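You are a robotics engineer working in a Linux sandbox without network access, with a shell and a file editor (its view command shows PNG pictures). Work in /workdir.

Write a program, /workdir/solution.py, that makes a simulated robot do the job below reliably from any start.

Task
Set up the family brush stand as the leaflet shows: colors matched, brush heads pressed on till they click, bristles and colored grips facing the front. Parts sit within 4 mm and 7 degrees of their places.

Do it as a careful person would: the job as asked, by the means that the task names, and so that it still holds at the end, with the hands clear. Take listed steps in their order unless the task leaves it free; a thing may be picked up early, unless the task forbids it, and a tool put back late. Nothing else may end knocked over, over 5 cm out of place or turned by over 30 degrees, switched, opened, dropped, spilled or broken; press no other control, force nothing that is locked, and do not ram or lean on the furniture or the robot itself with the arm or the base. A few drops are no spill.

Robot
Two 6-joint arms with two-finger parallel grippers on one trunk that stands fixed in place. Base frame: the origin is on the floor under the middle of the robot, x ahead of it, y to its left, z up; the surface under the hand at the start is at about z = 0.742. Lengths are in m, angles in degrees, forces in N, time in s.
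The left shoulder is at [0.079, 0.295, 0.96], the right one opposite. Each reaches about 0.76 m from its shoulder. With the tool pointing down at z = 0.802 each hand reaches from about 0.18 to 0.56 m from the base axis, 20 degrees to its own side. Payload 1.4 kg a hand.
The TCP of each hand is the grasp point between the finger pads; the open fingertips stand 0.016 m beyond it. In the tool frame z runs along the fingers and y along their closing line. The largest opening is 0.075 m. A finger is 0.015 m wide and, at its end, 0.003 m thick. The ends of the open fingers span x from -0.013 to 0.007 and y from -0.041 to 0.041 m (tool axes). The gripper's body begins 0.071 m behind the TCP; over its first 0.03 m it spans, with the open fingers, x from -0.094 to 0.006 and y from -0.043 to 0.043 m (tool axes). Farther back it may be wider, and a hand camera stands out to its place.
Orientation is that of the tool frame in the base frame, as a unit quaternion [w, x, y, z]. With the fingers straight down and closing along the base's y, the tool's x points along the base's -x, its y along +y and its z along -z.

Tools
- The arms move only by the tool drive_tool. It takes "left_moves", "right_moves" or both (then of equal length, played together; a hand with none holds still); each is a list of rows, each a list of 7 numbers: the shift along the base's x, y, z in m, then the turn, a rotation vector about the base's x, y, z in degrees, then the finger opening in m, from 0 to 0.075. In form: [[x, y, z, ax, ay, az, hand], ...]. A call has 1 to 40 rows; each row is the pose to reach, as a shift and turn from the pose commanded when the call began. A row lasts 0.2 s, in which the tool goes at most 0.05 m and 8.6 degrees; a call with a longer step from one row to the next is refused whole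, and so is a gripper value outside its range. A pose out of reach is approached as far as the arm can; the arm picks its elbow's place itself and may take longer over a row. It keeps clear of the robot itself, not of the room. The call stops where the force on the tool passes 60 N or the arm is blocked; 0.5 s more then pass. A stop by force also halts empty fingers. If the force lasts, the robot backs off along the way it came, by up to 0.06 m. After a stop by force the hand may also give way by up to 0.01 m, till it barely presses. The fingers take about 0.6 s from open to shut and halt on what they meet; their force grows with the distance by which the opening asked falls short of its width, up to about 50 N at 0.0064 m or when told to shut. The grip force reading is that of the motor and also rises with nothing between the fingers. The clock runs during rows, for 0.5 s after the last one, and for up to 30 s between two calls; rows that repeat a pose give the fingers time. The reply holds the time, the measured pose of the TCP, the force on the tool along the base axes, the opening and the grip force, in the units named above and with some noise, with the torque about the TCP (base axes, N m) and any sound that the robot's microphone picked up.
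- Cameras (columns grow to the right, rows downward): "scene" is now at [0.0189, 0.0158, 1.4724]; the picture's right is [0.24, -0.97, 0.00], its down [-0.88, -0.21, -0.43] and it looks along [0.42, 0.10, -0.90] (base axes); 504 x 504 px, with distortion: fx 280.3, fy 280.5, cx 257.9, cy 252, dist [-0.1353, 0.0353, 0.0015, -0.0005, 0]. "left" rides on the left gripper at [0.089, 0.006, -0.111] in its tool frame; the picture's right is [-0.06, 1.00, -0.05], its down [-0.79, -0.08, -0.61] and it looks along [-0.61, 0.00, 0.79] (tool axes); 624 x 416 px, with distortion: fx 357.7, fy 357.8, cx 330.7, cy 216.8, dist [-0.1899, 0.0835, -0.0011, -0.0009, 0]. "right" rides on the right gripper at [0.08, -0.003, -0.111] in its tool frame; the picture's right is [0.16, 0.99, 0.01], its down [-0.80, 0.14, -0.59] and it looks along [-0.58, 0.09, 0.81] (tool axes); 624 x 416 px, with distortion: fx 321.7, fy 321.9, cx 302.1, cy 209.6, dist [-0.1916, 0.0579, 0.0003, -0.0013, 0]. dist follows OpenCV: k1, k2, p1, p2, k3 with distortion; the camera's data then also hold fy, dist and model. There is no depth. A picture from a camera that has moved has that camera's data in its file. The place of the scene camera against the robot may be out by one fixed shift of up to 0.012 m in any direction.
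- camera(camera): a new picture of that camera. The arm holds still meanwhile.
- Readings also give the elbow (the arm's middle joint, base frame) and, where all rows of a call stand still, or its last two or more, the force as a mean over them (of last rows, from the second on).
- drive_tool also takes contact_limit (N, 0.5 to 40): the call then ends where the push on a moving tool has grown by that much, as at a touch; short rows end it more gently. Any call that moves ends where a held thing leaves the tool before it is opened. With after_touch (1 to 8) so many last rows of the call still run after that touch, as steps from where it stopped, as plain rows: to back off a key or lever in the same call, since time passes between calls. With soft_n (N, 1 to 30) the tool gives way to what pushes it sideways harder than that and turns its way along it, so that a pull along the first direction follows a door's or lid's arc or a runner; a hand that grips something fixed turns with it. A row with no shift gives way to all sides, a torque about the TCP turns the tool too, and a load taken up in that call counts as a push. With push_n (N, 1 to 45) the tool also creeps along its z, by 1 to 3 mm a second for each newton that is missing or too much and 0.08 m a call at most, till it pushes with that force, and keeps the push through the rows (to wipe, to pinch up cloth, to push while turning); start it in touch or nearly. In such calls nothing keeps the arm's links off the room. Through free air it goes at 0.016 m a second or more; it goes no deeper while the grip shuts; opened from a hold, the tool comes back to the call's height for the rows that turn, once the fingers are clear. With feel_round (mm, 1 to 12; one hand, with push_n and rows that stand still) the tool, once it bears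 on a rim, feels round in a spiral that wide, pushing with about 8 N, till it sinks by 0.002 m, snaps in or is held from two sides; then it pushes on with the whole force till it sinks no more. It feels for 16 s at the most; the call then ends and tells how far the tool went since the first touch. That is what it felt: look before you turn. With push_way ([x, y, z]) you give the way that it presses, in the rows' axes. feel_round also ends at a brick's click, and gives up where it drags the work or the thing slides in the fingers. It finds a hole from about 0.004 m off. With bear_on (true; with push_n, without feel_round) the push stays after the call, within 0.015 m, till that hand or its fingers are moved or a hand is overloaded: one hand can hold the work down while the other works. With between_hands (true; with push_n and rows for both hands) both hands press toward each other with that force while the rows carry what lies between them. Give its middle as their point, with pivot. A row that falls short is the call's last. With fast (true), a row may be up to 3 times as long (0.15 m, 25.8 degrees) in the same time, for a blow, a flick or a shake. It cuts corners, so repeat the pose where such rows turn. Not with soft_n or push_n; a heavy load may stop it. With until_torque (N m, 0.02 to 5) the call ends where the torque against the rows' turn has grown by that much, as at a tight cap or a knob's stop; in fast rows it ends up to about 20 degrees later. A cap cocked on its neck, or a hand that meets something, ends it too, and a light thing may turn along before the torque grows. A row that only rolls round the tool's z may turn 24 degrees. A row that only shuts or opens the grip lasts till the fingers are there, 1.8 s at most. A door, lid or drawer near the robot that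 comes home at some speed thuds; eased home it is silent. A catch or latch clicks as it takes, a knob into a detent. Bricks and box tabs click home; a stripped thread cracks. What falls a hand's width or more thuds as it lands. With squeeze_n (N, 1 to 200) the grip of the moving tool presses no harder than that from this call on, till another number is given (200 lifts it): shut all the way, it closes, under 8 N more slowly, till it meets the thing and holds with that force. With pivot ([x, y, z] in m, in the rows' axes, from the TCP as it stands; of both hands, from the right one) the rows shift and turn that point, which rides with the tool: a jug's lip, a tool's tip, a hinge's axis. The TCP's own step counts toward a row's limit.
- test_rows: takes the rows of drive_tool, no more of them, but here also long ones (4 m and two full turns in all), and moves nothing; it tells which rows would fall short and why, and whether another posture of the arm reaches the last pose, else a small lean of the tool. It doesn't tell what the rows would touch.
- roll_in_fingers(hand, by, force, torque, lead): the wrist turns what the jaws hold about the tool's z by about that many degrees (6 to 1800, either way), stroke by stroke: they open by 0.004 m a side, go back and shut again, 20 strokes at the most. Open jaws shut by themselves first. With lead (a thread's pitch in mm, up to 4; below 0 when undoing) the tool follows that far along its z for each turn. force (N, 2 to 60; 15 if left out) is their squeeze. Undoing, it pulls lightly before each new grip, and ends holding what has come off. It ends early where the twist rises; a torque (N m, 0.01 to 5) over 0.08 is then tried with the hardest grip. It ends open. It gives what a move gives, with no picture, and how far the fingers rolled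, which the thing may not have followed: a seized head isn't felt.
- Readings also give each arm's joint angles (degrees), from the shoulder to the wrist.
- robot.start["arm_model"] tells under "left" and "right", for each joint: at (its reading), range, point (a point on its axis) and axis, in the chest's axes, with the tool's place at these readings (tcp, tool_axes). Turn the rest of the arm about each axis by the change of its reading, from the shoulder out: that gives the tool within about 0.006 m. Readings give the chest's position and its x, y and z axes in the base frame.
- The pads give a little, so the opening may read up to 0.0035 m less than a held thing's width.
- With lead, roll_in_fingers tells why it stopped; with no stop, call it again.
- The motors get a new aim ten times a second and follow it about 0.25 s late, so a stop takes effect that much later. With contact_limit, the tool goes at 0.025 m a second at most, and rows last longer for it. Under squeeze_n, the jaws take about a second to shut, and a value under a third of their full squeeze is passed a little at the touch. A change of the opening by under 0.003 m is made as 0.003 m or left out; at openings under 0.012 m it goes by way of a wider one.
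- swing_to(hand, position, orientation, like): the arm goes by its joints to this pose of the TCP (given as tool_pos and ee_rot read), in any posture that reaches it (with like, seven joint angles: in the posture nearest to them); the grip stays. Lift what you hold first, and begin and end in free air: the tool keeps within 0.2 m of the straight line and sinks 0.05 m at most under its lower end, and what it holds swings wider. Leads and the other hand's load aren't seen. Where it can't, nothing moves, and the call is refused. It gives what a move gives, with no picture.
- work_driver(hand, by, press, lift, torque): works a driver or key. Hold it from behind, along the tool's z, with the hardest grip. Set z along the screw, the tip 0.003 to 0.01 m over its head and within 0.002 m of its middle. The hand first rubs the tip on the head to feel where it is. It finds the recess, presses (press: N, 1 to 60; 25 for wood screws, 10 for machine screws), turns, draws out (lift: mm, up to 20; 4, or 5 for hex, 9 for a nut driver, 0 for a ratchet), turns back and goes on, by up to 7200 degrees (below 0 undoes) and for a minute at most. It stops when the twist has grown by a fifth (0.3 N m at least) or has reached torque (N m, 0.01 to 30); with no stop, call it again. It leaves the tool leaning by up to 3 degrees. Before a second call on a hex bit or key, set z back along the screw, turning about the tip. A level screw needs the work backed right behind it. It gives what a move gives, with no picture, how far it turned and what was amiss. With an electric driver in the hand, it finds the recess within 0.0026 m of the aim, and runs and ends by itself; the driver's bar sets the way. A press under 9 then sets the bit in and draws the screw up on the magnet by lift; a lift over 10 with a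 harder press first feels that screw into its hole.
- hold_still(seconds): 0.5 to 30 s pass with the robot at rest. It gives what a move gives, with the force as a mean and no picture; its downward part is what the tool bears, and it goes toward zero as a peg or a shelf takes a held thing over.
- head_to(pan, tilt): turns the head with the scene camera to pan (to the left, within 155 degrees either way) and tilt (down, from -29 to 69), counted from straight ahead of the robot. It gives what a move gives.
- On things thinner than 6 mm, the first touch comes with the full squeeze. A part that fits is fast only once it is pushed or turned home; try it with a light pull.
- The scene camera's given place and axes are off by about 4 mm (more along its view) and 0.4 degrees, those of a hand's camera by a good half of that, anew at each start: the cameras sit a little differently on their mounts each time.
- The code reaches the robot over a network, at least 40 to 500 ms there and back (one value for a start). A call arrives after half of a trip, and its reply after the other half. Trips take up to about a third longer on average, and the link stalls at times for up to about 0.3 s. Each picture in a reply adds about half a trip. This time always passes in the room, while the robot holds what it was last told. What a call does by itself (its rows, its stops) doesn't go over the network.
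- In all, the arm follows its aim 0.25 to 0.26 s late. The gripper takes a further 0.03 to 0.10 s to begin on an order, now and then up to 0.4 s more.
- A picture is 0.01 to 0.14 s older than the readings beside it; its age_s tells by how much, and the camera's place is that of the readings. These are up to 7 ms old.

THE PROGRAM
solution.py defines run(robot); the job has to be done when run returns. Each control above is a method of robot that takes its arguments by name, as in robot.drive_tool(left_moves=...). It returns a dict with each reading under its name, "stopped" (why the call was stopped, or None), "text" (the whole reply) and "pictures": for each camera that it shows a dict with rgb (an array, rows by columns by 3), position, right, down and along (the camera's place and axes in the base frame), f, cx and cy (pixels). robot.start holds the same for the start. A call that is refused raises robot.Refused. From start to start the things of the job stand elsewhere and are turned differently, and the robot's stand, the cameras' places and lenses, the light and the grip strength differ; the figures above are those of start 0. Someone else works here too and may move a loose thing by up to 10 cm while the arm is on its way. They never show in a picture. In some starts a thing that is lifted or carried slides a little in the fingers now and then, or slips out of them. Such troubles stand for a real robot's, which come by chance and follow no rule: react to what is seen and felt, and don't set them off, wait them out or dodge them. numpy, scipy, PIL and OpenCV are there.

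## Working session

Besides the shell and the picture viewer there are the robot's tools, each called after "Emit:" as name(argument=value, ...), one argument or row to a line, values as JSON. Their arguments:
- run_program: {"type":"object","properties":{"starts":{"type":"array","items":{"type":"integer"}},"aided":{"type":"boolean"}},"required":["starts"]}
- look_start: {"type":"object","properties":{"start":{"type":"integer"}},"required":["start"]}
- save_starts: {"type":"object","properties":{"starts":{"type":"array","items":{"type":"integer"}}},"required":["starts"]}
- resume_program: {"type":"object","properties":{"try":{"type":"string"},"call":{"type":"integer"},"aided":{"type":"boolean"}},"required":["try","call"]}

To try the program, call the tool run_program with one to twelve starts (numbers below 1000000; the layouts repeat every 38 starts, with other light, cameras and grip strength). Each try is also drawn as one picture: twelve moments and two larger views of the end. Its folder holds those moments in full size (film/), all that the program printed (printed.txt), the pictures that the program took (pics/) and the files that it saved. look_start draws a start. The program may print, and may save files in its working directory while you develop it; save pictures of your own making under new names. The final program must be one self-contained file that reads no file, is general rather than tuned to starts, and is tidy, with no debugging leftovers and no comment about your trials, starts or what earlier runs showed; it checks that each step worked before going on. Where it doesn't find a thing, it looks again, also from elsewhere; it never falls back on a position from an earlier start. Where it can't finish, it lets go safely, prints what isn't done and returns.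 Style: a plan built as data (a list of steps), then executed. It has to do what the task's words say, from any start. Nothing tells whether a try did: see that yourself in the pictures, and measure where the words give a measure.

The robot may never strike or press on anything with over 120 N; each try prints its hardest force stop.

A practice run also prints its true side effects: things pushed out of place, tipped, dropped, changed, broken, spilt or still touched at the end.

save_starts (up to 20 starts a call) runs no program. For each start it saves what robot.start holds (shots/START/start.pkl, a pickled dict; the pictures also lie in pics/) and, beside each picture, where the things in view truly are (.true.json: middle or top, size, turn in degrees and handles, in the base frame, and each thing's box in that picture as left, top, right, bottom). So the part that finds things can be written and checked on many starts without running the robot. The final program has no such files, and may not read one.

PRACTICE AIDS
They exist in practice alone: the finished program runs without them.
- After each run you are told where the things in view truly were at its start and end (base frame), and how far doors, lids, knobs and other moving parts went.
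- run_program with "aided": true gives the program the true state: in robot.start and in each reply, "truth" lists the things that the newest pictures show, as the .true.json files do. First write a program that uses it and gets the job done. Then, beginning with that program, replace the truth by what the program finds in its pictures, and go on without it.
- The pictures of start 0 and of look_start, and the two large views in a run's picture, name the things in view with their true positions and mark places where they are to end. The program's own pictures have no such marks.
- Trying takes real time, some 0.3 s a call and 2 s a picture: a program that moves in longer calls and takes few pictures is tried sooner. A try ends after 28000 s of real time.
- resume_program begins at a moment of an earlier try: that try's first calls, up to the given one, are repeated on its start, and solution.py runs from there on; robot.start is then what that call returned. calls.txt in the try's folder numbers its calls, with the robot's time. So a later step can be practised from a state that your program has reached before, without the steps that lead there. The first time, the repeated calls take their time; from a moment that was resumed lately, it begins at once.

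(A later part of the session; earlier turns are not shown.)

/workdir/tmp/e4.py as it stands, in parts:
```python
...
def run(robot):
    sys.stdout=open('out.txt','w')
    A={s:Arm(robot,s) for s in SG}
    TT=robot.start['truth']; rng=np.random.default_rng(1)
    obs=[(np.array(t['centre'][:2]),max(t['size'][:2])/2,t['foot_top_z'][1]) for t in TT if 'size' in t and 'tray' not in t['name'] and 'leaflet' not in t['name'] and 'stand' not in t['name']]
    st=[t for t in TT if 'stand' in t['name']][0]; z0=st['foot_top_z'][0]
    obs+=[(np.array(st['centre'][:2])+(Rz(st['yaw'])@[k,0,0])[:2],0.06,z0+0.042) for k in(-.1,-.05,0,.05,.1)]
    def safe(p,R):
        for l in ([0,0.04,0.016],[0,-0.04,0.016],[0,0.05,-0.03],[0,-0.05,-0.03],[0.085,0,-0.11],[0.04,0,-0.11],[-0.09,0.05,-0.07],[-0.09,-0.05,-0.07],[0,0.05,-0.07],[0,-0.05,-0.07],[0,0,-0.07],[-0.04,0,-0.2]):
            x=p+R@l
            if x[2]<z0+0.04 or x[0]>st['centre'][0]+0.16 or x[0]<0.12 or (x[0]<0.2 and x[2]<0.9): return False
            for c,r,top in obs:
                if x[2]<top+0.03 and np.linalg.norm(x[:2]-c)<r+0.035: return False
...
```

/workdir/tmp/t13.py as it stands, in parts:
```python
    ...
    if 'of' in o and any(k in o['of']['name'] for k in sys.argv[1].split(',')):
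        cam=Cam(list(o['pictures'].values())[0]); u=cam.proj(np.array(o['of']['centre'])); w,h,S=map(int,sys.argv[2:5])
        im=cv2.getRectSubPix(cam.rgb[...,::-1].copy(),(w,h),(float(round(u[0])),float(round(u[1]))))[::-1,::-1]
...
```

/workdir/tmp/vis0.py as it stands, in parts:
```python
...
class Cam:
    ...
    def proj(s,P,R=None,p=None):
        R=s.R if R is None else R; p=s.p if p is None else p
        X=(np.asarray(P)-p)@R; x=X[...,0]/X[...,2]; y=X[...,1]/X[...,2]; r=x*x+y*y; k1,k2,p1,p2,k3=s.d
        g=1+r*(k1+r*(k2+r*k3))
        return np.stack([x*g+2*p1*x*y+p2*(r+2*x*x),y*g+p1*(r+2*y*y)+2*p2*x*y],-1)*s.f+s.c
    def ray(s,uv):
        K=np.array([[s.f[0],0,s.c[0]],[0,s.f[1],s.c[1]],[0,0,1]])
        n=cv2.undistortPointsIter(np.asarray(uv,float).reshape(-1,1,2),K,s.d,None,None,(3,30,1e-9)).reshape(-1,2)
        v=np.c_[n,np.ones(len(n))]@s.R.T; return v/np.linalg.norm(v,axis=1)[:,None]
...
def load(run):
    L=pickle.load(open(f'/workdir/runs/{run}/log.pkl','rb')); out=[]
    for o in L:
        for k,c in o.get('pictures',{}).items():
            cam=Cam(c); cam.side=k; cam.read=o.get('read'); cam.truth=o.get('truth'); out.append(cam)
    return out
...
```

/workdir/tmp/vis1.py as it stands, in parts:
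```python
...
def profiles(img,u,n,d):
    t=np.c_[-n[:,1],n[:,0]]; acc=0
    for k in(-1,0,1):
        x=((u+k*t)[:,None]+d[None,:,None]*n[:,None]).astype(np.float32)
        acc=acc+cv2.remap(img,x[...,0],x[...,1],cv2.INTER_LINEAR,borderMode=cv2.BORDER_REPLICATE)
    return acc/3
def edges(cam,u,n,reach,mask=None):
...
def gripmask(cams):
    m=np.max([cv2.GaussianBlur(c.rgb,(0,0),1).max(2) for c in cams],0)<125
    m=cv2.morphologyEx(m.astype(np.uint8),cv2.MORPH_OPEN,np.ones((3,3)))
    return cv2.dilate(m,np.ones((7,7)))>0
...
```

```bash
mkdir -p /workdir/src; cd /workdir/src; cat > p1_geometry.py <<'E'
"""Sets up the family brush stand as the leaflet shows.

Lengths are in mm and angles in degrees; poses are 4 x 4 matrices in the robot's base frame.
A Kalman filter fits the outlines of the parts to the pictures. It keeps track of the parts
and calibrates the arms and cameras on the way. The job itself is the list PLAN at the end.
"""
import cv2
import numpy as np

RAD = np.pi / 180
UP = np.array([0.0, 0.0, 1.0])


class Trouble(Exception):
    """A step did not go as intended."""


# ---------------------------------------------------------------- poses

def norm(v):
    return np.linalg.norm(v, axis=-1)


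def unit(v):
    return v / np.maximum(norm(v), 1e-12)[..., None]


def wrap(angle, period=360):
    return (angle + period / 2) % period - period / 2


def heading(v):
    return np.arctan2(v[..., 1], v[..., 0]) / RAD


def skew(v):
    return np.array([[0, -v[2], v[1]], [v[2], 0, -v[0]], [-v[1], v[0], 0]])


def rotation(vector):
    return cv2.Rodrigues(np.asarray(vector, float) * RAD)[0]


def rotation_vector(matrix):
    return cv2.Rodrigues(np.ascontiguousarray(matrix[:3, :3]))[0].ravel() / RAD


def pose(place=(0, 0, 0), axes=np.eye(3)):
    result = np.eye(4)
    result[:3, :3], result[:3, 3] = axes, place
    return result


def shift(x=0.0, y=0.0, z=0.0):
    x, y, z = np.broadcast_arrays(x, y, z)
    result = np.tile(np.eye(4), x.shape + (1, 1))
    result[..., 0, 3], result[..., 1, 3], result[..., 2, 3] = x, y, z
    return result


def turn(axis, angle):
    """The turn about axis 0, 1 or 2, for one angle or an array of them."""
    angle = np.asarray(angle, float) * RAD
    i, j = (axis + 1) % 3, (axis + 2) % 3
    result = np.tile(np.eye(4), angle.shape + (1, 1))
    result[..., i, i] = result[..., j, j] = np.cos(angle)
    result[..., j, i], result[..., i, j] = np.sin(angle), -np.sin(angle)
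    return result


def inverse(frame):
    return np.linalg.inv(frame)


def carry(frame, points):
    return np.asarray(points) @ np.swapaxes(frame[..., :3, :3], -1, -2) + (
        frame[:3, 3] if frame.ndim == 2 else frame[..., None, :3, 3])


def nudge(frame, twist):
    """Shifts a frame by twist[:3] and turns it about its own origin by twist[3:]."""
    return pose(frame[:3, 3] + twist[:3], rotation(twist[3:]) @ frame[:3, :3])


def difference(goal, frame):
    """The twist that nudges frame to goal."""
    return np.r_[goal[:3, 3] - frame[:3, 3], rotation_vector(goal[:3, :3] @ frame[:3, :3].T)]


def lever(arm):
    """Maps the twist of a point to that of another point of the same body."""
    result = np.eye(6)
    result[:3, 3:] = -skew(arm) * RAD
    return result


def both(axes):
    return np.kron(np.eye(2), axes[:3, :3])


def tilt(frame):
    return np.arccos(np.clip(frame[2, 2], -1, 1)) / RAD


def yaw(frame):
    return np.arctan2(frame[1, 0] - frame[0, 1], frame[0, 0] + frame[1, 1]) / RAD


def from_quaternion(q):
    w, v = q[0] / norm(q), np.array(q[1:]) / norm(q)
    return np.eye(3) + 2 * w * skew(v) + 2 * skew(v) @ skew(v)


def to_quaternion(frame):
    v = rotation_vector(frame)
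    return [float(x) for x in (np.cos(norm(v) * RAD / 2), *np.sin(norm(v) * RAD / 2) * unit(v))]


def grid(*axes):
    return [a.ravel() for a in np.meshgrid(*[np.asarray(a, float) for a in axes], indexing='ij')]


# ---------------------------------------------------------------- kinematics

SIDES = {'left': 1, 'right': -1}
LOWEST = np.array([-148, -88, 22, -88, 2, -118.0])
HIGHEST = np.array([173, 118, 175, 88, 178, 118.0])
FINGERS_DOWN = turn(1, 180)
WRIST_TO_TCP = shift(44, 0, 166.3)
LINK_MASSES = np.array([0, 1.4, 1.0, 0.45, 0.4, 0.75])


def shoulder(side):
    return np.array([60, 300.0 * SIDES[side], 960])


def links(side, q):
    """The frames of the six joints and of the tool, for one set of joint angles or many."""
    s, q = SIDES[side], np.moveaxis(np.asarray(q, float), -1, 0)
    frames = [pose(shoulder(side)) @ turn(2, -s * q[0])]
    for step in (shift(20) @ turn(1, q[1]), shift(z=264) @ turn(1, q[2] - 90),
                 shift(245, 0, 60) @ turn(1, q[3] - 90), shift(z=-74) @ turn(0, s * (q[4] - 90)),
                 turn(2, s * q[5]), FINGERS_DOWN @ WRIST_TO_TCP):
        frames.append(frames[-1] @ step)
    return frames


def joint_twists(side, frames, point):
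    """How a point moves and turns for each degree of each joint (6 x 6)."""
    s = SIDES[side]
    axes = np.array([f[:3, k] * sign for f, k, sign in zip(frames, (2, 1, 1, 1, 0, 2), (-s, 1, 1, 1, s, s))])
    origins = np.array([f[:3, 3] for f in frames[:6]])
    return np.c_[np.cross(axes, point - origins) * RAD, axes].T


def gravity_torques(side, frames):
    torques = np.zeros(6)
    for k in range(1, 6):
        middle = (frames[k][:3, 3] + frames[k + 1][:3, 3]) / 2
        torques[:k + 1] -= 9.81e-3 * LINK_MASSES[k] * joint_twists(side, frames, middle)[2, :k + 1] / RAD
    return torques


def joint_angles(side, tool):
    """Inverse kinematics, for one pose or many. Out of reach, the elbow comes out as straight."""
    s, wrist = SIDES[side], tool @ inverse(WRIST_TO_TCP)
    way = wrist[..., :3, 3] - shoulder(side)
    azimuth = heading(way)
    m = turn(2, -azimuth) @ wrist @ FINGERS_DOWN
    pitch = np.arctan2(m[..., 0, 2], m[..., 2, 2])
    out = norm(way[..., :2]) + 74 * np.sin(pitch) - 20
    up = way[..., 2] + 74 * np.cos(pitch)
    upper, fore = 264, np.hypot(245, 60)
    bend = np.arccos(np.clip((out ** 2 + up ** 2 - upper ** 2 - fore ** 2) / (2 * upper * fore), -1, 1))
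    q1 = (np.arctan2(out, up) - np.arctan2(fore * np.sin(bend), upper + fore * np.cos(bend))) / RAD
    q2 = (bend + np.arctan2(60, 245)) / RAD
    return np.stack([-s * azimuth, q1, q2, pitch / RAD + 180 - q1 - q2,
                     90 + s * np.arcsin(np.clip(-m[..., 1, 2], -1, 1)) / RAD,
                     s * np.arctan2(m[..., 1, 0], m[..., 1, 1]) / RAD], -1)


def joint_margin(q):
    return np.minimum(q - LOWEST, HIGHEST - q).min(-1)


def aim(azimuth, pitch):
    """The tool's axes with its fingers closing level, leaning forward by pitch."""
    return turn(2, azimuth) @ turn(1, -np.asarray(pitch)) @ FINGERS_DOWN

E
cat > p2_shapes.py <<'E'

# ---------------------------------------------------------------- shapes

class Solid:
    """A closed profile of (radius, height) points, swept round a point or a rectangle (core).

    creases are the corners of the profile that show as lines; hidden ones never show.
    """
    CELL = 0.25

    def __init__(self, profile, colour=None, core=(0, 0), at=np.eye(4), creases=(), hidden=()):
        self.profile, self.core = np.array(profile, float), np.array(core, float)
        self.colour, self.at, self.creases, self.hidden = colour, at, creases, hidden
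        self.low = np.r_[-self.core - self.profile[:, 0].max(), self.profile[:, 1].min()]
        self.high = np.r_[-self.low[:2], self.profile[:, 1].max()]
        cells = (self.profile - [0, self.low[2]]) / self.CELL + [0, 1]
        self.section = np.zeros(cells.max(0).astype(int)[::-1] + 3, np.uint8)
        cv2.fillPoly(self.section, [np.round(cells * 16).astype(np.int32)], 1, shift=4)
        self.normals = unit((np.roll(self.profile, -1, 0) - self.profile)[:, ::-1] * [1, -1])

    def around(self, radius, step):
        """Points on the core, and the outward directions from them, all the way round."""
        count = int(np.clip(2 * np.pi * radius / step, 12, 200))
        angles = (np.arange(count) + 0.5) * 2 * np.pi / count
        ways = [np.c_[np.cos(angles), np.sin(angles)]]
        feet = [np.sign(ways[0]) * self.core]
        for axis in np.nonzero(self.core)[0]:
            count = int(np.clip(2 * self.core[axis] / step, 2, 80))
            for sign in (1, -1):
                way = np.tile(np.eye(2)[1 - axis] * sign, (count, 1))
                along = np.outer((np.arange(count) + 0.5) / count * 2 - 1, np.eye(2)[axis])
                feet.append((way + along) * self.core)
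                ways.append(way)
        return np.vstack(feet), np.vstack(ways)

    def contour(self, eye, step):
        """Rows of point, tangent, outward normal and is-silhouette, as seen from eye."""
        eye, rows = carry(inverse(self.at), eye), []
        for i, (radius, height) in enumerate(self.profile):
            before, after = self.normals[i - 1], self.normals[i]
            if i not in self.hidden and radius > 0:
                feet, ways = self.around(radius, step)
                ones = np.ones(len(feet))
                points = np.c_[feet + radius * ways, height * ones]
                faces = [np.c_[ways * n[0], n[1] * ones] for n in (before, after)]
                seen = [(n * (eye - points)).sum(1) > 0 for n in faces]
                edge = (seen[0] != seen[1]) & (before[0] * after[1] > before[1] * after[0])
                keep = edge | (seen[0] & seen[1] & (i in self.creases))
                rows.append(np.c_[points, -ways[:, 1], ways[:, 0], 0 * ones, unit(faces[0] + faces[1]), edge][keep])
            if after[0] > 0.2 and not {i, i + 1} <= set(self.hidden):
                rows += self.flanks(i, eye, step)
        rows = np.vstack(rows)
        axes = self.at[:3, :3].T
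        return np.c_[carry(self.at, rows[:, :3]), rows[:, 3:6] @ axes, rows[:, 6:9] @ axes, rows[:, 9]]

    def flanks(self, i, eye, step):
        """The silhouette along one side of the profile."""
        start, span = self.profile[i], self.profile[(i + 1) % len(self.profile)] - self.profile[i]
        outward, upward = self.normals[i]
        count, rows = int(norm(span) / step + 0.6), []
        for corner in ((1, 1), (1, -1), (-1, 1), (-1, -1)) if self.core.any() else ((0, 0),):
            foot = self.core * corner
            cosine = (start[0] - (eye[2] - start[1]) * upward / outward) / norm(eye[:2] - foot)
            for sign in (1, -1) if abs(cosine) < 1 and count else ():
                angle = heading(eye[:2] - foot) * RAD + sign * np.arccos(cosine)
                way = np.array([np.cos(angle), np.sin(angle)])
                if (way * corner >= 0).all():
                    along = start + np.outer((np.arange(count) + 0.5) / count, span)
                    rest = np.r_[unit(np.r_[span[0] * way, span[1]]), outward * way, upward, 1]
                    rows.append(np.c_[foot + np.outer(along[:, 0], way), along[:, 1], np.tile(rest, (count, 1))])
        return rows

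    def hides(self, points, eye):
        """Which of the points this solid hides from eye."""
        back = inverse(self.at)
        points, eye = carry(back, points), carry(back, eye)
        ways = eye - points + 1e-9
        a, b = (self.low - points) / ways, (self.high - points) / ways
        enter, leave = np.maximum(np.minimum(a, b).max(1), 0), np.minimum(np.maximum(a, b).min(1), 1)
        result = leave > enter
        if result.any():
            along = enter[result, None] + (leave - enter)[result, None] * np.linspace(0.01, 0.99, 40)
            probes = points[result, None] + ways[result, None] * along[..., None]
            radii = norm(np.maximum(np.abs(probes[..., :2]) - self.core, 0)) / self.CELL
            heights = (probes[..., 2] - self.low[2]) / self.CELL + 1
            result[result] = self.section[np.round(heights).astype(int), np.minimum(
                np.round(radii).astype(int), self.section.shape[1] - 1)].any(1)
        return result


class Stripe:
    """A printed border that runs up a round surface at a given angle."""
    colour = None

    def __init__(self, profile, angle):
        self.profile, self.way = np.array(profile, float), turn(2, angle)[:3, :3].T

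    def contour(self, eye, step):
        heights = np.arange(self.profile[0, 1], self.profile[-1, 1], step)
        radii = np.interp(heights, self.profile[:, 1], self.profile[:, 0])
        points = np.outer(radii, self.way[0]) + np.outer(heights, UP)
        view = unit((eye - points) * [1, 1, 0]) @ self.way[0]
        return np.c_[points, np.tile(np.r_[UP, self.way[0], 0], (len(points), 1))][view > 0.45]

    def hides(self, points, eye):
        return np.zeros(len(points), bool)


def rod(*side, **more):
    """A full solid from the (radius, height) points up its side."""
    return Solid([(0, side[0][1]), *side, (0, side[-1][1])], **more)

E
cat > ../tmp/shapes0.py <<'E'
GEO=dict(
 handle=dict(r0=14,z1=105,r2=13.3,z2=120,r3=12,z3=132,r4=10,z4=138,rc=4.5,zc=146,rs=2,zs=164,rt=0.8,zt=168,phi=55,rb=14),
 head=dict(r0=7,z1=22,r2=3.6,z2=33,r3=3.2,zb=67,rd=7,yb=3.5,yf=-3.5,rb=5,rt=6,yt=-12),
 ring=dict(ro=9,h=8,ri=5,c=0.7),
 saucer=dict(ro=28,rb=28,h=15,ri=26,f=3,rf=24),
 cup=dict(rt=27.5,rb=22,h=80,ri=25.5),
 floss=dict(a=9,b=22,h=46,r=3,f=2),
 tray=dict(a=100,b=110,r=10,h=8,w=3,f=4))
FIXED=dict(handle=['r0','zt'],head=['r0'],ring=['ro'],saucer=['ro'],cup=['h'],floss=['h'],tray=['b'])
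def make(kind,g,colour=None):
    globals().update({'_':0}); G=type('G',(),g)
    if kind=='handle':
        side=[(G.rb,25),(G.r0,G.z1),(G.r2,G.z2),(G.r3,G.z3),(G.r4,G.z4)]
        return [rod((14,0),*side,colour='white'),rod((G.rc,G.z4),(G.rc,G.zc),hidden=(1,)),rod((G.rs,G.zc),(G.rs,G.zs),(G.rt,G.zt),hidden=(1,))]+[Stripe([(14,35),(G.r0,G.z1),(G.r2,115)],-90+s*G.phi) for s in(1,-1)]
    if kind=='head':
        at=shift(z=G.zb)@turn(0,90)
        return [rod((G.r0,0),(G.r0,G.z1),(G.r2,G.z2),(G.r3,G.zb),colour='white'),rod((G.rb,-G.yb),(G.rd,-G.yb+2),(G.rd,-G.yf),colour='white',at=at),rod((G.rt,-G.yf),(G.rt,-G.yt),at=at,hidden=(1,))]
    if kind=='ring': return [Solid([(G.ri,0),(G.ro,0),(G.ro,G.h-G.c),(G.ro-G.c,G.h),(G.ri,G.h)],colour)]
    if kind=='saucer': return [Solid([(0,0),(G.rb,0),(G.ro,G.h),(G.ri,G.h),(G.rf,G.f),(0,G.f)],'grey',creases=(2,3))]
    if kind=='cup': return [Solid([(0,0),(G.rb,0),(G.rt,G.h),(G.ri,G.h),(G.rb-2,3),(0,3)],'yellow',creases=())]
    if kind=='floss': return [rod((G.r-G.f,0),(G.r,G.f),(G.r,G.h-G.f),(G.r-G.f,G.h),colour='orange',core=(G.a-G.r,G.b-G.r))]
    if kind=='tray': return [Solid([(0,0),(G.r,0),(G.r,G.h),(G.r-G.w,G.h),(G.r-G.w,G.f),(0,G.f)],'teal',core=(G.a-G.r,G.b-G.r))]
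E
cd ../tmp; cat > fitshape.py <<'E'
import sys,pickle,glob
exec(open('../src/p1_geometry.py').read()+open('../src/p2_shapes.py').read()+open('shapes0.py').read())
from vis1 import Cam,edges,gripmask,draw
from scipy.spatial import cKDTree
np.set_printoptions(precision=2,suppress=True,linewidth=200)
def outl(c,S,T,px=2.5,hide=True):
    eye=carry(inverse(T),c.p); step=px*norm(eye)/c.f[0]; out=[]
    for j,s in enumerate(S):
        r=s.contour(eye,step)
        if hide and len(r):
            Q=r[:,:3]+0.5*r[:,6:9]; ok=np.ones(len(r),bool)
            for o in S: ok&=~o.hides(Q,eye)
            if kind=='handle': ok&=r[:,2]>28
            r=r[ok]
        out.append(np.c_[r,np.full(len(r),j)])
    r=np.vstack(out); W=carry(T,r[:,:3]); u=c.proj(W); t=c.proj(W+.1*r[:,3:6]@T[:3,:3].T)-u; n=unit(t[:,::-1]*[1,-1])
    n*=np.sign(((c.proj(W+.1*r[:,6:9]@T[:3,:3].T)-u)*n).sum(1))[:,None]
    ok=(u[:,0]>3)&(u[:,0]<620)&(u[:,1]>3)&(u[:,1]<412) if hide else np.ones(len(u),bool)
    return r[ok],u[ok],n[ok]
kind=sys.argv[1]; g=dict(GEO[kind]); S=make(kind,g); V=[]
for run in sys.argv[2:]:
    L=pickle.load(open(f'../runs/{run}/log.pkl','rb')); C=[]
    for o in L:
        for k,p in o.get('pictures',{}).items():
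            if k!='scene': c=Cam(p); c.p=c.p*1000; c.side=k; c.o=o; C.append(c)
    M={s:gripmask([c for c in C if c.side==s]) for s in set(c.side for c in C)}
    for c in C:
        c.mask=M[c.side]
        for t in ([c.o['of']] if 'of' in c.o and kind not in('floss','tray') else c.o['truth']):
            if 'size' not in t or not t['name'].endswith(kind if kind!='floss' else 'box'): continue
            T=pose(np.r_[t['centre'][:2],t['foot_top_z'][0]]*1000)@turn(2,t['yaw'])
            if kind=='head': T=T@shift(0,1.5)
            if norm(T[:3,3]-c.p)>(450 if kind=='tray' else 330) or ((T[:3,3]-c.p)@c.R)[2]<0.75*norm(T[:3,3]-c.p): continue
            r,u,n=outl(c,S,T)
            if len(u)<25: continue
            gx=cv2.Sobel(c.img,-1,1,0)/8; gy=cv2.Sobel(c.img,-1,0,1)/8; acc=0
            for a,b in zip(u,n):
                x=[cv2.getRectSubPix(im,(81,81),tuple(map(float,a))) for im in(gx,gy)]; acc=acc+np.minimum(norm(x[0]*b[0]+x[1]*b[1]),15)-0.7*np.minimum(norm(x[0]*b[1]-x[1]*b[0]),15)
            d=np.array(np.unravel_index(cv2.GaussianBlur(acc,(0,0),1.5).argmax(),acc.shape))[::-1]-40; u0=u.mean(0)
            a,b=c.ray([u0,u0+d]); Rr=rotation(np.cross(a,b)/RAD); T=pose(c.p,Rr)@pose(-c.p)@T
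            V.append(dict(c=c,T=T,T0=T.copy(),t=t))
def jac(c,W,n,T):
    u=c.proj(W); g=np.stack([((c.proj(W+e*.01)-u)*n).sum(1)/.01 for e in np.eye(3)],1); return np.c_[g,np.cross(W-T[:3,3],g)*RAD]
PRI=np.diag(1/np.array([6,6,6,2,2,3.])**2)
def fit(v,reaches):
    c=v['c']
    for reach in reaches:
        r,u,n=outl(c,S,v['T']); 
        if len(u)<10: v['q']=0; return
        off,ok,b=edges(c,u,n,reach,c.mask); J=jac(c,carry(v['T'],r[:,:3]),n,v['T']); x=np.zeros(6)
        for k in range(5):
            w=ok/(1+((off-J@x)/max(.4,reach/3))**2)/0.5**2; x=np.linalg.solve(J.T@(J*w[:,None])+PRI,J.T@(w*off)-PRI@difference(v['T'],v['T0']))
        v['T']=nudge(v['T'],x)
    e=off-J@x; v['m']=(u+off[:,None]*n)[ok]; v['j']=r[ok,10]; v['q']=np.mean((np.abs(e)<0.7)&ok); v['e']=np.median(np.abs(e)); v['n']=len(e)
for v in V: fit(v,(6,4,3,2))
keys=[k for k in g if k not in FIXED[kind]]
for it in range(10):
    use=sorted(V,key=lambda v:-v['q'])[:min(40,int(len(V)*.75))]; A=np.zeros((len(keys),)*2); b=np.zeros(len(keys)); Ss=[make(kind,{**g,k:g[k]+0.05}) for k in keys]
    for v in use:
        c=v['c']
        def res(S,T):
            r,u,n=outl(c,S,T,1,False); e=np.zeros(len(v['m']))
            for j in set(v['j']):
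                a=v['j']==j; m=r[:,10]==j
                if m.any(): i=cKDTree(u[m]).query(v['m'][a])[1]; e[a]=((u[m][i]-v['m'][a])*n[m][i]).sum(1)
            return e
        e=res(S,v['T']); Jg=np.array([(res(s,v['T'])-e)/0.05 for s in Ss]).T; Jc=np.array([(res(S,nudge(v['T'],x))-e)/0.05 for x in np.eye(6)*0.05]).T
        w=np.sqrt(1/(1+(e/(1.0 if it<4 else 0.5))**2)*(np.abs(Jg).max(1)<6)*(np.abs(Jc).max(1)<6))/0.5; Jg*=w[:,None]; Jc*=w[:,None]; e=e*w
        K=Jg.T@Jc@np.linalg.inv(Jc.T@Jc+PRI); A+=Jg.T@Jg-K@Jc.T@Jg; b+=Jg.T@e-K@(Jc.T@e+PRI@difference(v['T'],v['T0']))
    d=-np.linalg.solve(A+np.eye(len(keys))*3,b)
    for k,x in zip(keys,d): g[k]+=1.3*x
    S=make(kind,g)
    for v in V: fit(v,(3,2) if it<4 else (2,1.5))
print(kind,len(V),{k:round(float(x),2) for k,x in g.items()},'q',np.median([v['q'] for v in use]),'e',np.median([v['e'] for v in use]))
print('sd',dict(zip(keys,np.sqrt(np.diag(np.linalg.inv(A+np.eye(len(keys))*.01))).round(2).tolist())))
print('yaw err',np.array([wrap(yaw(v['T'])-yaw(v['T0'])) for v in use]).round(0))
ims=[]
for v in sorted(use,key=lambda v:-v['n'])[:12:2]:
    u=outl(v['c'],S,v['T'],4)[1]; m=(u.max(0)+u.min(0))/2; s=560/(np.ptp(u,axis=0).max()+16); Mx=np.array([[-s,0,150+s*m[0]],[0,-s,280+s*m[1]]])
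    if kind not in('handle','head'): s/=1.9; Mx=np.array([[-s,0,150+s*m[0]],[0,-s,150+s*m[1]]])
    im=cv2.warpAffine(v['c'].rgb[...,::-1].copy(),Mx,(300,560 if kind in('handle','head') else 300),flags=cv2.INTER_CUBIC)
    for x in u@Mx[:,:2].T+Mx[:,2]: cv2.circle(im,tuple(int(k) for k in x*8),10,(255,0,255),-1,cv2.LINE_AA,3)
    ims.append(im)
while len(ims)<6: ims.append(ims[0]*0)
cv2.imwrite(f'fit_{kind}.png',np.hstack(ims))
E
export OMP_NUM_THREADS=1; (for k in handle ring cup; do python3 fitshape.py $k 011_start5 005_start0; done) > f1.txt 2>&1 & (for k in head saucer floss tray; do python3 fitshape.py $k 011_start5 005_start0; done) > f2.txt 2>&1; wait; cat f1.txt f2.txt; python3 -c "
import cv2,numpy as np
cv2.imwrite('a.png',np.vstack([cv2.imread(f'fit_{k}.png') for k in ('handle','head','ring','floss')]))"
```

```text
handle 10 {'r0': 14.0, 'z1': 104.08, 'r2': 13.15, 'z2': 121.0, 'r3': 12.6, 'z3': 128.73, 'r4': 9.48, 'z4': 138.72, 'rc': 4.26, 'zc': 146.38, 'rs': 1.82, 'zs': 166.05, 'rt': 1.04, 'zt': 168.0, 'phi': 60.36, 'rb': 14.21} q 0.9318181818181818 e 0.13169018773679542
sd {'z1': 1.13, 'r2': 0.14, 'z2': 2.5, 'r3': 0.09, 'z3': 0.42, 'r4': 0.09, 'z4': 0.23, 'rc': 0.04, 'zc': 0.22, 'rs': 0.03, 'zs': 0.3, 'rt': 0.22, 'phi': 1.32, 'rb': 0.05}
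yaw err [ 1. -2.  2.  0.  0. -2. -1.]
ring 24 {'ro': 9.0, 'h': 8.27, 'ri': 5.53, 'c': -0.08} q 0.821590909090909 e 0.19096714209143553
sd {'h': 0.11, 'ri': 0.05, 'c': 10.0}
yaw err [-0. -0. -0.  0.  0. -0. -0. -0. -0. -0. -0. -0. -0. -0. -0. -0.  0.  0.]
cup 6 {'rt': 28.14, 'rb': 23.35, 'h': 80.0, 'ri': 25.74} q 0.9648973350808213 e 0.10144704521407942
sd {'rt': 0.25, 'rb': 0.17, 'ri': 0.26}
yaw err [ 0. -0. -0. -0.]
head 41 {'r0': 7.0, 'z1': 23.4, 'r2': 3.76, 'z2': 35.61, 'r3': 3.05, 'zb': 65.78, 'rd': 6.45, 'yb': 2.87, 'yf': -3.02, 'rb': 4.89, 'rt': 5.95, 'yt': -9.69} q 0.894522892597347 e 0.1489763833582418
sd {'z1': 0.13, 'r2': 0.02, 'z2': 0.16, 'r3': 0.05, 'zb': 0.18, 'rd': 0.02, 'yb': 0.07, 'yf': 0.09, 'rb': 0.08, 'rt': 0.02, 'yt': 0.05}
yaw err [ 1.  1.  1. -2. -2. -3.  1. -2.  1.  1. -2.  1. -4.  1. -1. -0. -3. -2. -1. -1. -1. -1. -1.  1.  2.  1.  1. -2. -1. -1.]
saucer 9 {'ro': 28.0, 'rb': 27.91, 'h': 13.42, 'ri': 26.1, 'f': 3.0, 'rf': 24.0} q 0.8897067732945596 e 0.2427653803263125
sd {'rb': 0.06, 'h': 0.2, 'ri': 0.02, 'f': 10.0, 'rf': 10.0}
yaw err [-0. -0. -0. -0. -0. -0.]
floss 5 {'a': 8.97, 'b': 22.2, 'h': 46.0, 'r': 2.66, 'f': 2.6} q 0.99 e 0.14711480076508107
sd {'a': 0.14, 'b': 0.32, 'r': 0.36, 'f': 0.42}
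yaw err [1. 0. 1.]
tray 62 {'a': 99.98, 'b': 110.0, 'r': 11.14, 'h': 7.27, 'w': 2.65, 'f': 4.0} q 0.6640915736310473 e 0.24763420034180483
sd {'a': 0.04, 'r': 0.1, 'h': 0.19, 'w': 0.03, 'f': 10.0}
yaw err [-2. -1. -1.  1. -1.  0.  2. -1. -1.  1.  0.  1.  0. -1.  1.  2. -0. -2.  0.  1. -3. -0.  2. -3. -4.  4. -1. -3.  1. -3.  1. -0.  2.  1. -1. -1.  2. -1. -1. -1.]
```

View /workdir/tmp/a.png

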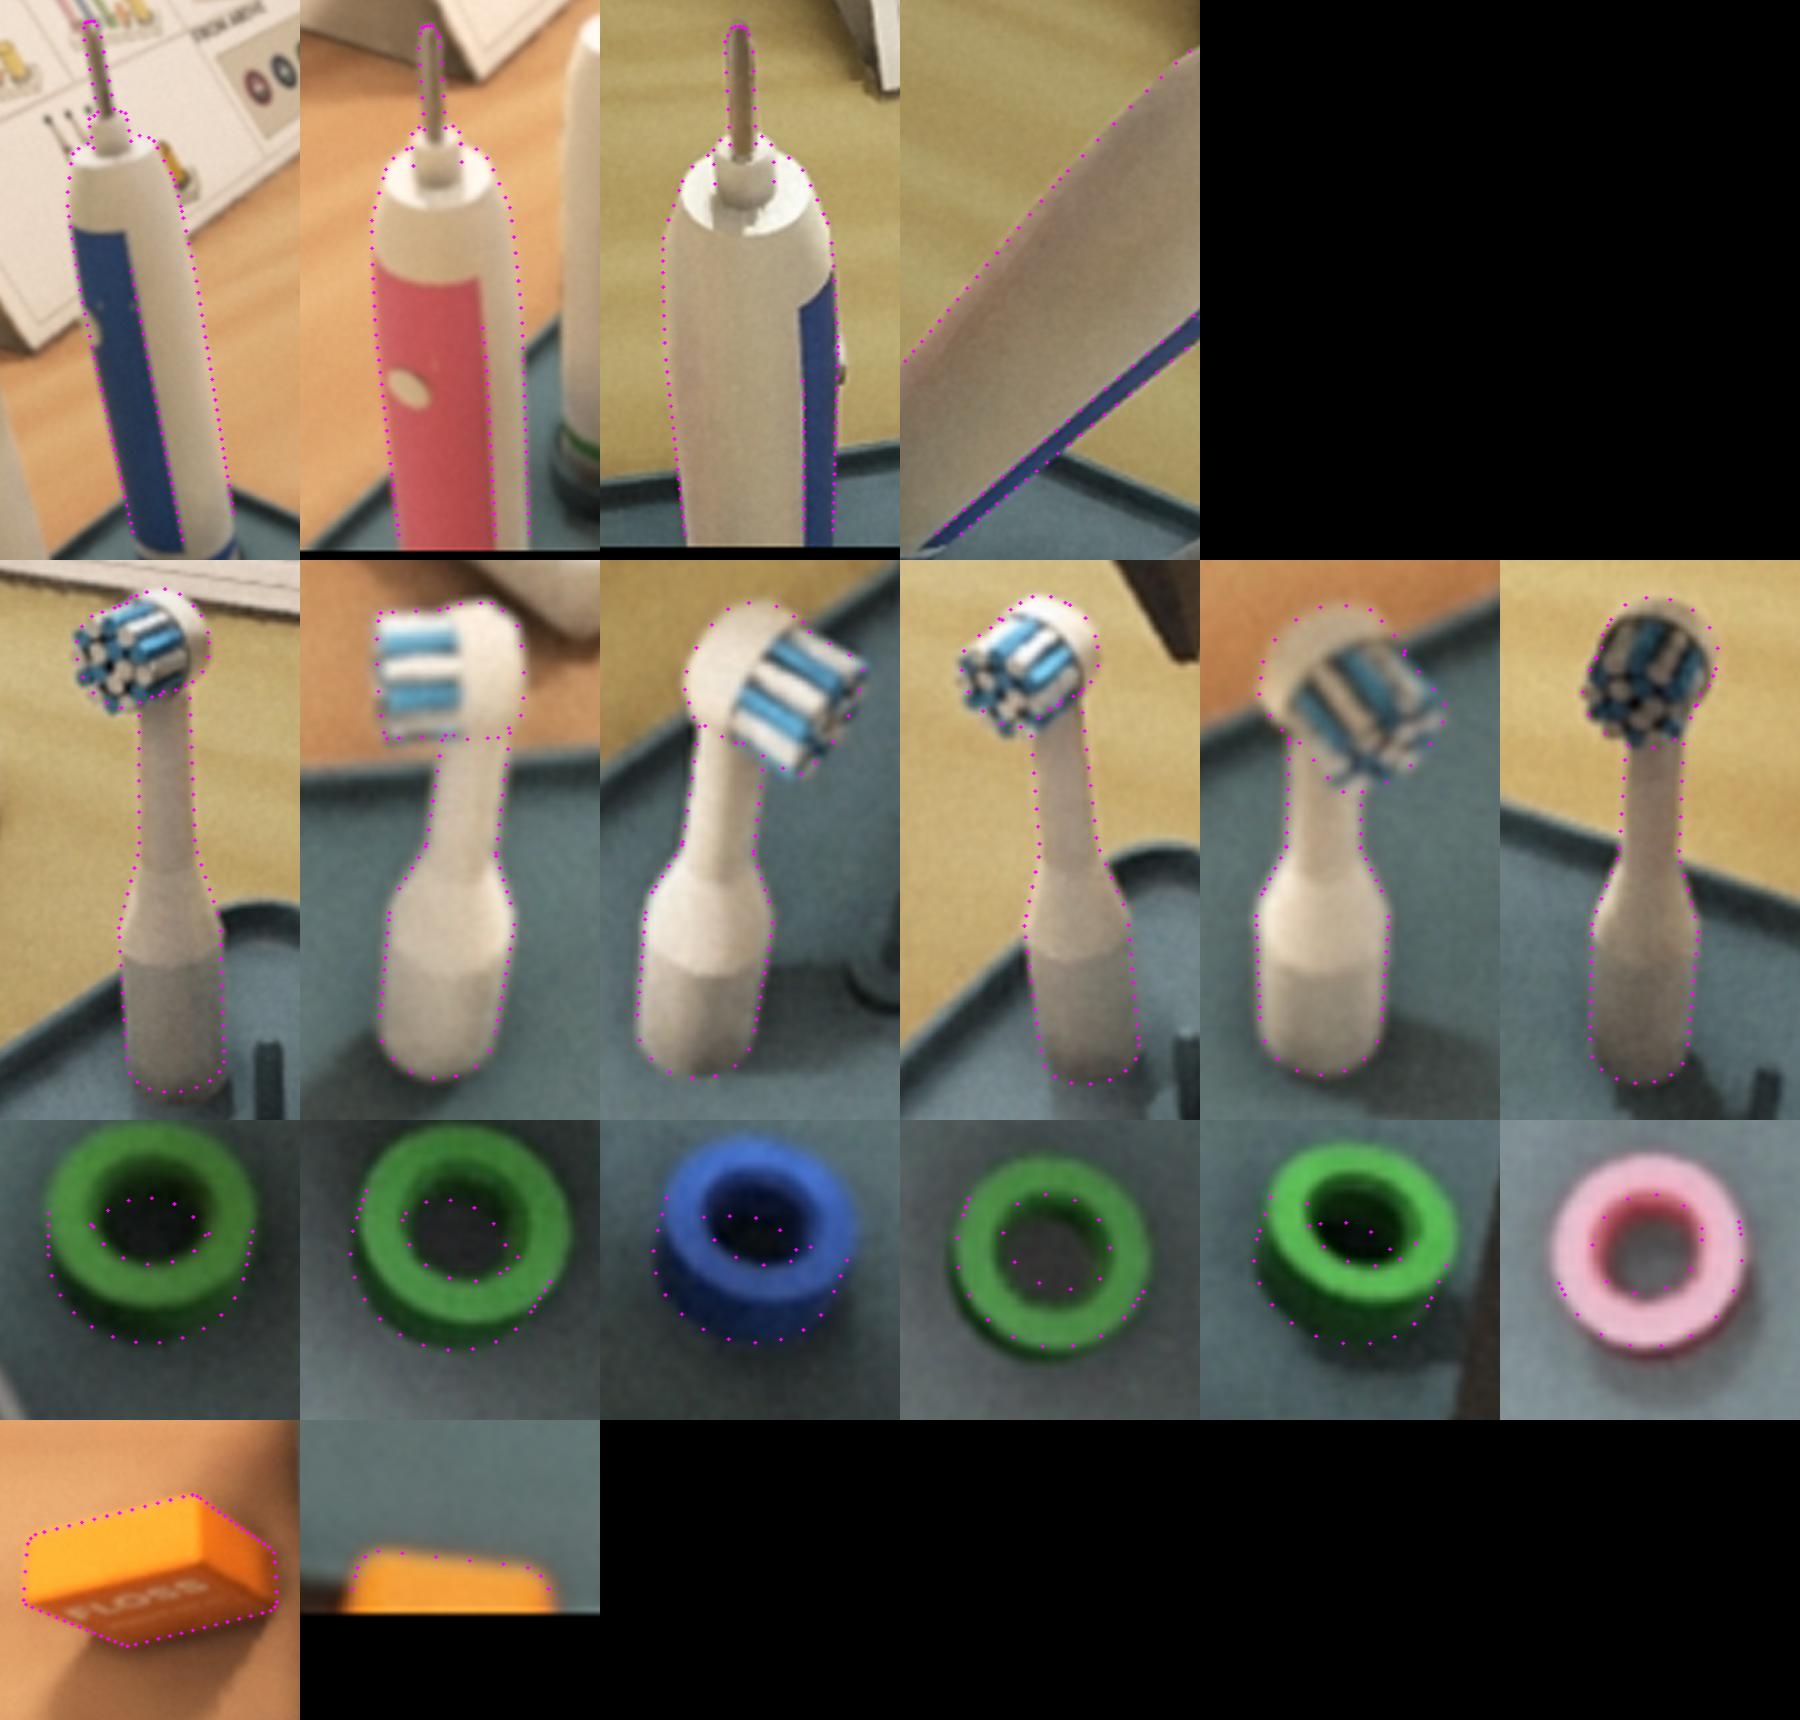

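```bash
cd /workdir/tmp; python3 - <<'E'
s=open('shapes0.py').read()
s=s.replace("ring=dict(ro=9,h=8,ri=5,c=0.7)","ring=dict(ro=9,h=8,ri=5.5)").replace("[Solid([(G.ri,0),(G.ro,0),(G.ro,G.h-G.c),(G.ro-G.c,G.h),(G.ri,G.h)],colour)]","[Solid([(G.ri-.7,0),(G.ro,0),(G.ro,G.h),(G.ri,G.h)],colour,creases=(2,3),hidden=(0,))]")
s=s.replace("r2=3.6,z2=33,r3=3.2,zb=67,rd=7,yb=3.5,yf=-3.5,rb=5,rt=6,yt=-12","r2=3.7,z2=36,r3=3.1,zb=67,rd=6.5,yb=3,yf=-3,rb=5,rt=6,yt=-10").replace("phi=55","phi=60").replace("handle=['r0','zt']","handle=['zt']")
s=s.replace("rod((14,0),*side","rod((G.rb,0),*side").replace("(G.r4,G.z4)]\n","(G.r4,G.z4)]\n").replace("*side,colour='white')","*side,colour='white',creases=(6,))").replace("Stripe([(14,35)","Stripe([(G.rb,35)")
open('shapes0.py','w').write(s)
s=open('fitshape.py').read()
s=s.replace("def outl(","""import os
from vis1 import profiles
edges0=edges; GAM=float(os.environ.get('GAM',1))
def edges(c,u,n,reach,mask):
    off,ok,b=edges0(c,u,n,reach,mask)
    if GAM==1: return off,ok,b
    if not hasattr(c,'lin'): c.lin=cv2.GaussianBlur((c.rgb/np.float32(255))**np.float32(GAM),(0,0),0.6)
    d=np.arange(-1.75,1.76,0.5); p=profiles(c.lin,u+off[:,None]*n,n,np.arange(-2.5,2.51,0.5)); g=norm(p[:,3:]-p[:,:-3]); k=g[:,2:-2].argmax(1)+2; i=np.arange(len(u))
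    a,b_,e=g[i,k-1],g[i,k],g[i,k+1]; return off+d[k]+np.clip(0.25*(a-e)/np.minimum(a-2*b_+e,-1e-9),-.4,.4),ok,b
def outl(""").replace("<(450","<(450").replace("else 330)","else 400 if kind=='handle' else 330)")
open('fitshape.py','w').write(s)
E
export OMP_NUM_THREADS=1; for G in 1 2.2; do (for r in 011_start5 005_start0; do for k in head ring saucer; do GAM=$G python3 fitshape.py $k $r | head -1; done; done;  GAM=$G python3 fitshape.py handle 011_start5 005_start0 006_start0 006_start9| head -2) > f$G.txt 2>&1 & done; wait; cat f1.txt f2.2.txt
```

```text
head 18 {'r0': 7.0, 'z1': 23.56, 'r2': 3.76, 'z2': 36.09, 'r3': 3.2, 'zb': 66.27, 'rd': 6.43, 'yb': 2.91, 'yf': -3.05, 'rb': 4.85, 'rt': 5.97, 'yt': -9.79} q 0.9090909090909091 e 0.15863890395899458
ring 9 {'ro': 9.0, 'h': 7.85, 'ri': 5.15} q 0.9093023255813953 e 0.11557923012914684
saucer 6 {'ro': 28.0, 'rb': 27.86, 'h': 13.27, 'ri': 25.71, 'f': 3.02, 'rf': 24.04} q 0.8626628201765889 e 0.1567015688780877
head 23 {'r0': 7.0, 'z1': 23.83, 'r2': 3.71, 'z2': 35.83, 'r3': 2.87, 'zb': 66.39, 'rd': 6.46, 'yb': 2.72, 'yf': -3.02, 'rb': 5.0, 'rt': 5.97, 'yt': -9.62} q 0.8636363636363636 e 0.1631401353167967
ring 15 {'ro': 9.0, 'h': 7.79, 'ri': 5.41} q 0.9027777777777778 e 0.12395154393201821
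saucer 3 {'ro': 28.0, 'rb': 27.99, 'h': 14.36, 'ri': 26.33, 'f': 3.0, 'rf': 24.0} q 1.0 e 0.060557168849137644
handle 56 {'r0': 14.21, 'z1': 101.98, 'r2': 13.15, 'z2': 122.65, 'r3': 12.74, 'z3': 127.26, 'r4': 9.71, 'z4': 136.89, 'rc': 4.39, 'zc': 144.7, 'rs': 1.67, 'zs': 164.21, 'rt': 0.11, 'zt': 168.0, 'phi': 60.78, 'rb': 14.39} q 0.8946074544012689 e 0.13737264712133765
sd {'r0': 0.02, 'z1': 0.45, 'r2': 0.09, 'z2': 1.56, 'r3': 0.05, 'z3': 0.16, 'r4': 0.02, 'z4': 0.09, 'rc': 0.02, 'zc': 0.1, 'rs': 0.02, 'zs': 0.17, 'rt': 0.07, 'phi': 0.45, 'rb': 0.02}
head 18 {'r0': 7.0, 'z1': 23.45, 'r2': 3.71, 'z2': 36.12, 'r3': 3.07, 'zb': 66.9, 'rd': 6.45, 'yb': 2.81, 'yf': -3.06, 'rb': 4.91, 'rt': 5.99, 'yt': -10.02} q 0.8990825688073395 e 0.14931696868208277
ring 9 {'ro': 9.0, 'h': 8.37, 'ri': 5.59} q 0.9280447339314244 e 0.1165348282747905
saucer 6 {'ro': 28.0, 'rb': 27.92, 'h': 13.34, 'ri': 25.94, 'f': 3.0, 'rf': 24.0} q 0.8483259026138648 e 0.14426090588714166
head 23 {'r0': 7.0, 'z1': 23.75, 'r2': 3.63, 'z2': 35.93, 'r3': 2.97, 'zb': 66.59, 'rd': 6.51, 'yb': 2.6, 'yf': -3.31, 'rb': 5.13, 'rt': 6.1, 'yt': -9.95} q 0.8571428571428571 e 0.15882428008350738
ring 15 {'ro': 9.0, 'h': 8.4, 'ri': 5.69} q 0.9027777777777778 e 0.1028679029581126
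saucer 3 {'ro': 28.0, 'rb': 27.96, 'h': 14.27, 'ri': 26.44, 'f': 3.0, 'rf': 24.0} q 1.0 e 0.055600774884489175
handle 56 {'r0': 14.13, 'z1': 102.88, 'r2': 13.26, 'z2': 119.68, 'r3': 12.68, 'z3': 128.09, 'r4': 9.57, 'z4': 137.94, 'rc': 4.4, 'zc': 145.58, 'rs': 1.77, 'zs': 165.27, 'rt': 0.74, 'zt': 168.0, 'phi': 61.29, 'rb': 14.26} q 0.9145880820579615 e 0.12618866494422695
sd {'r0': 0.02, 'z1': 0.64, 'r2': 0.1, 'z2': 1.81, 'r3': 0.04, 'z3': 0.17, 'r4': 0.02, 'z4': 0.09, 'rc': 0.02, 'zc': 0.1, 'rs': 0.02, 'zs': 0.21, 'rt': 0.08, 'phi': 0.4, 'rb': 0.02}
```

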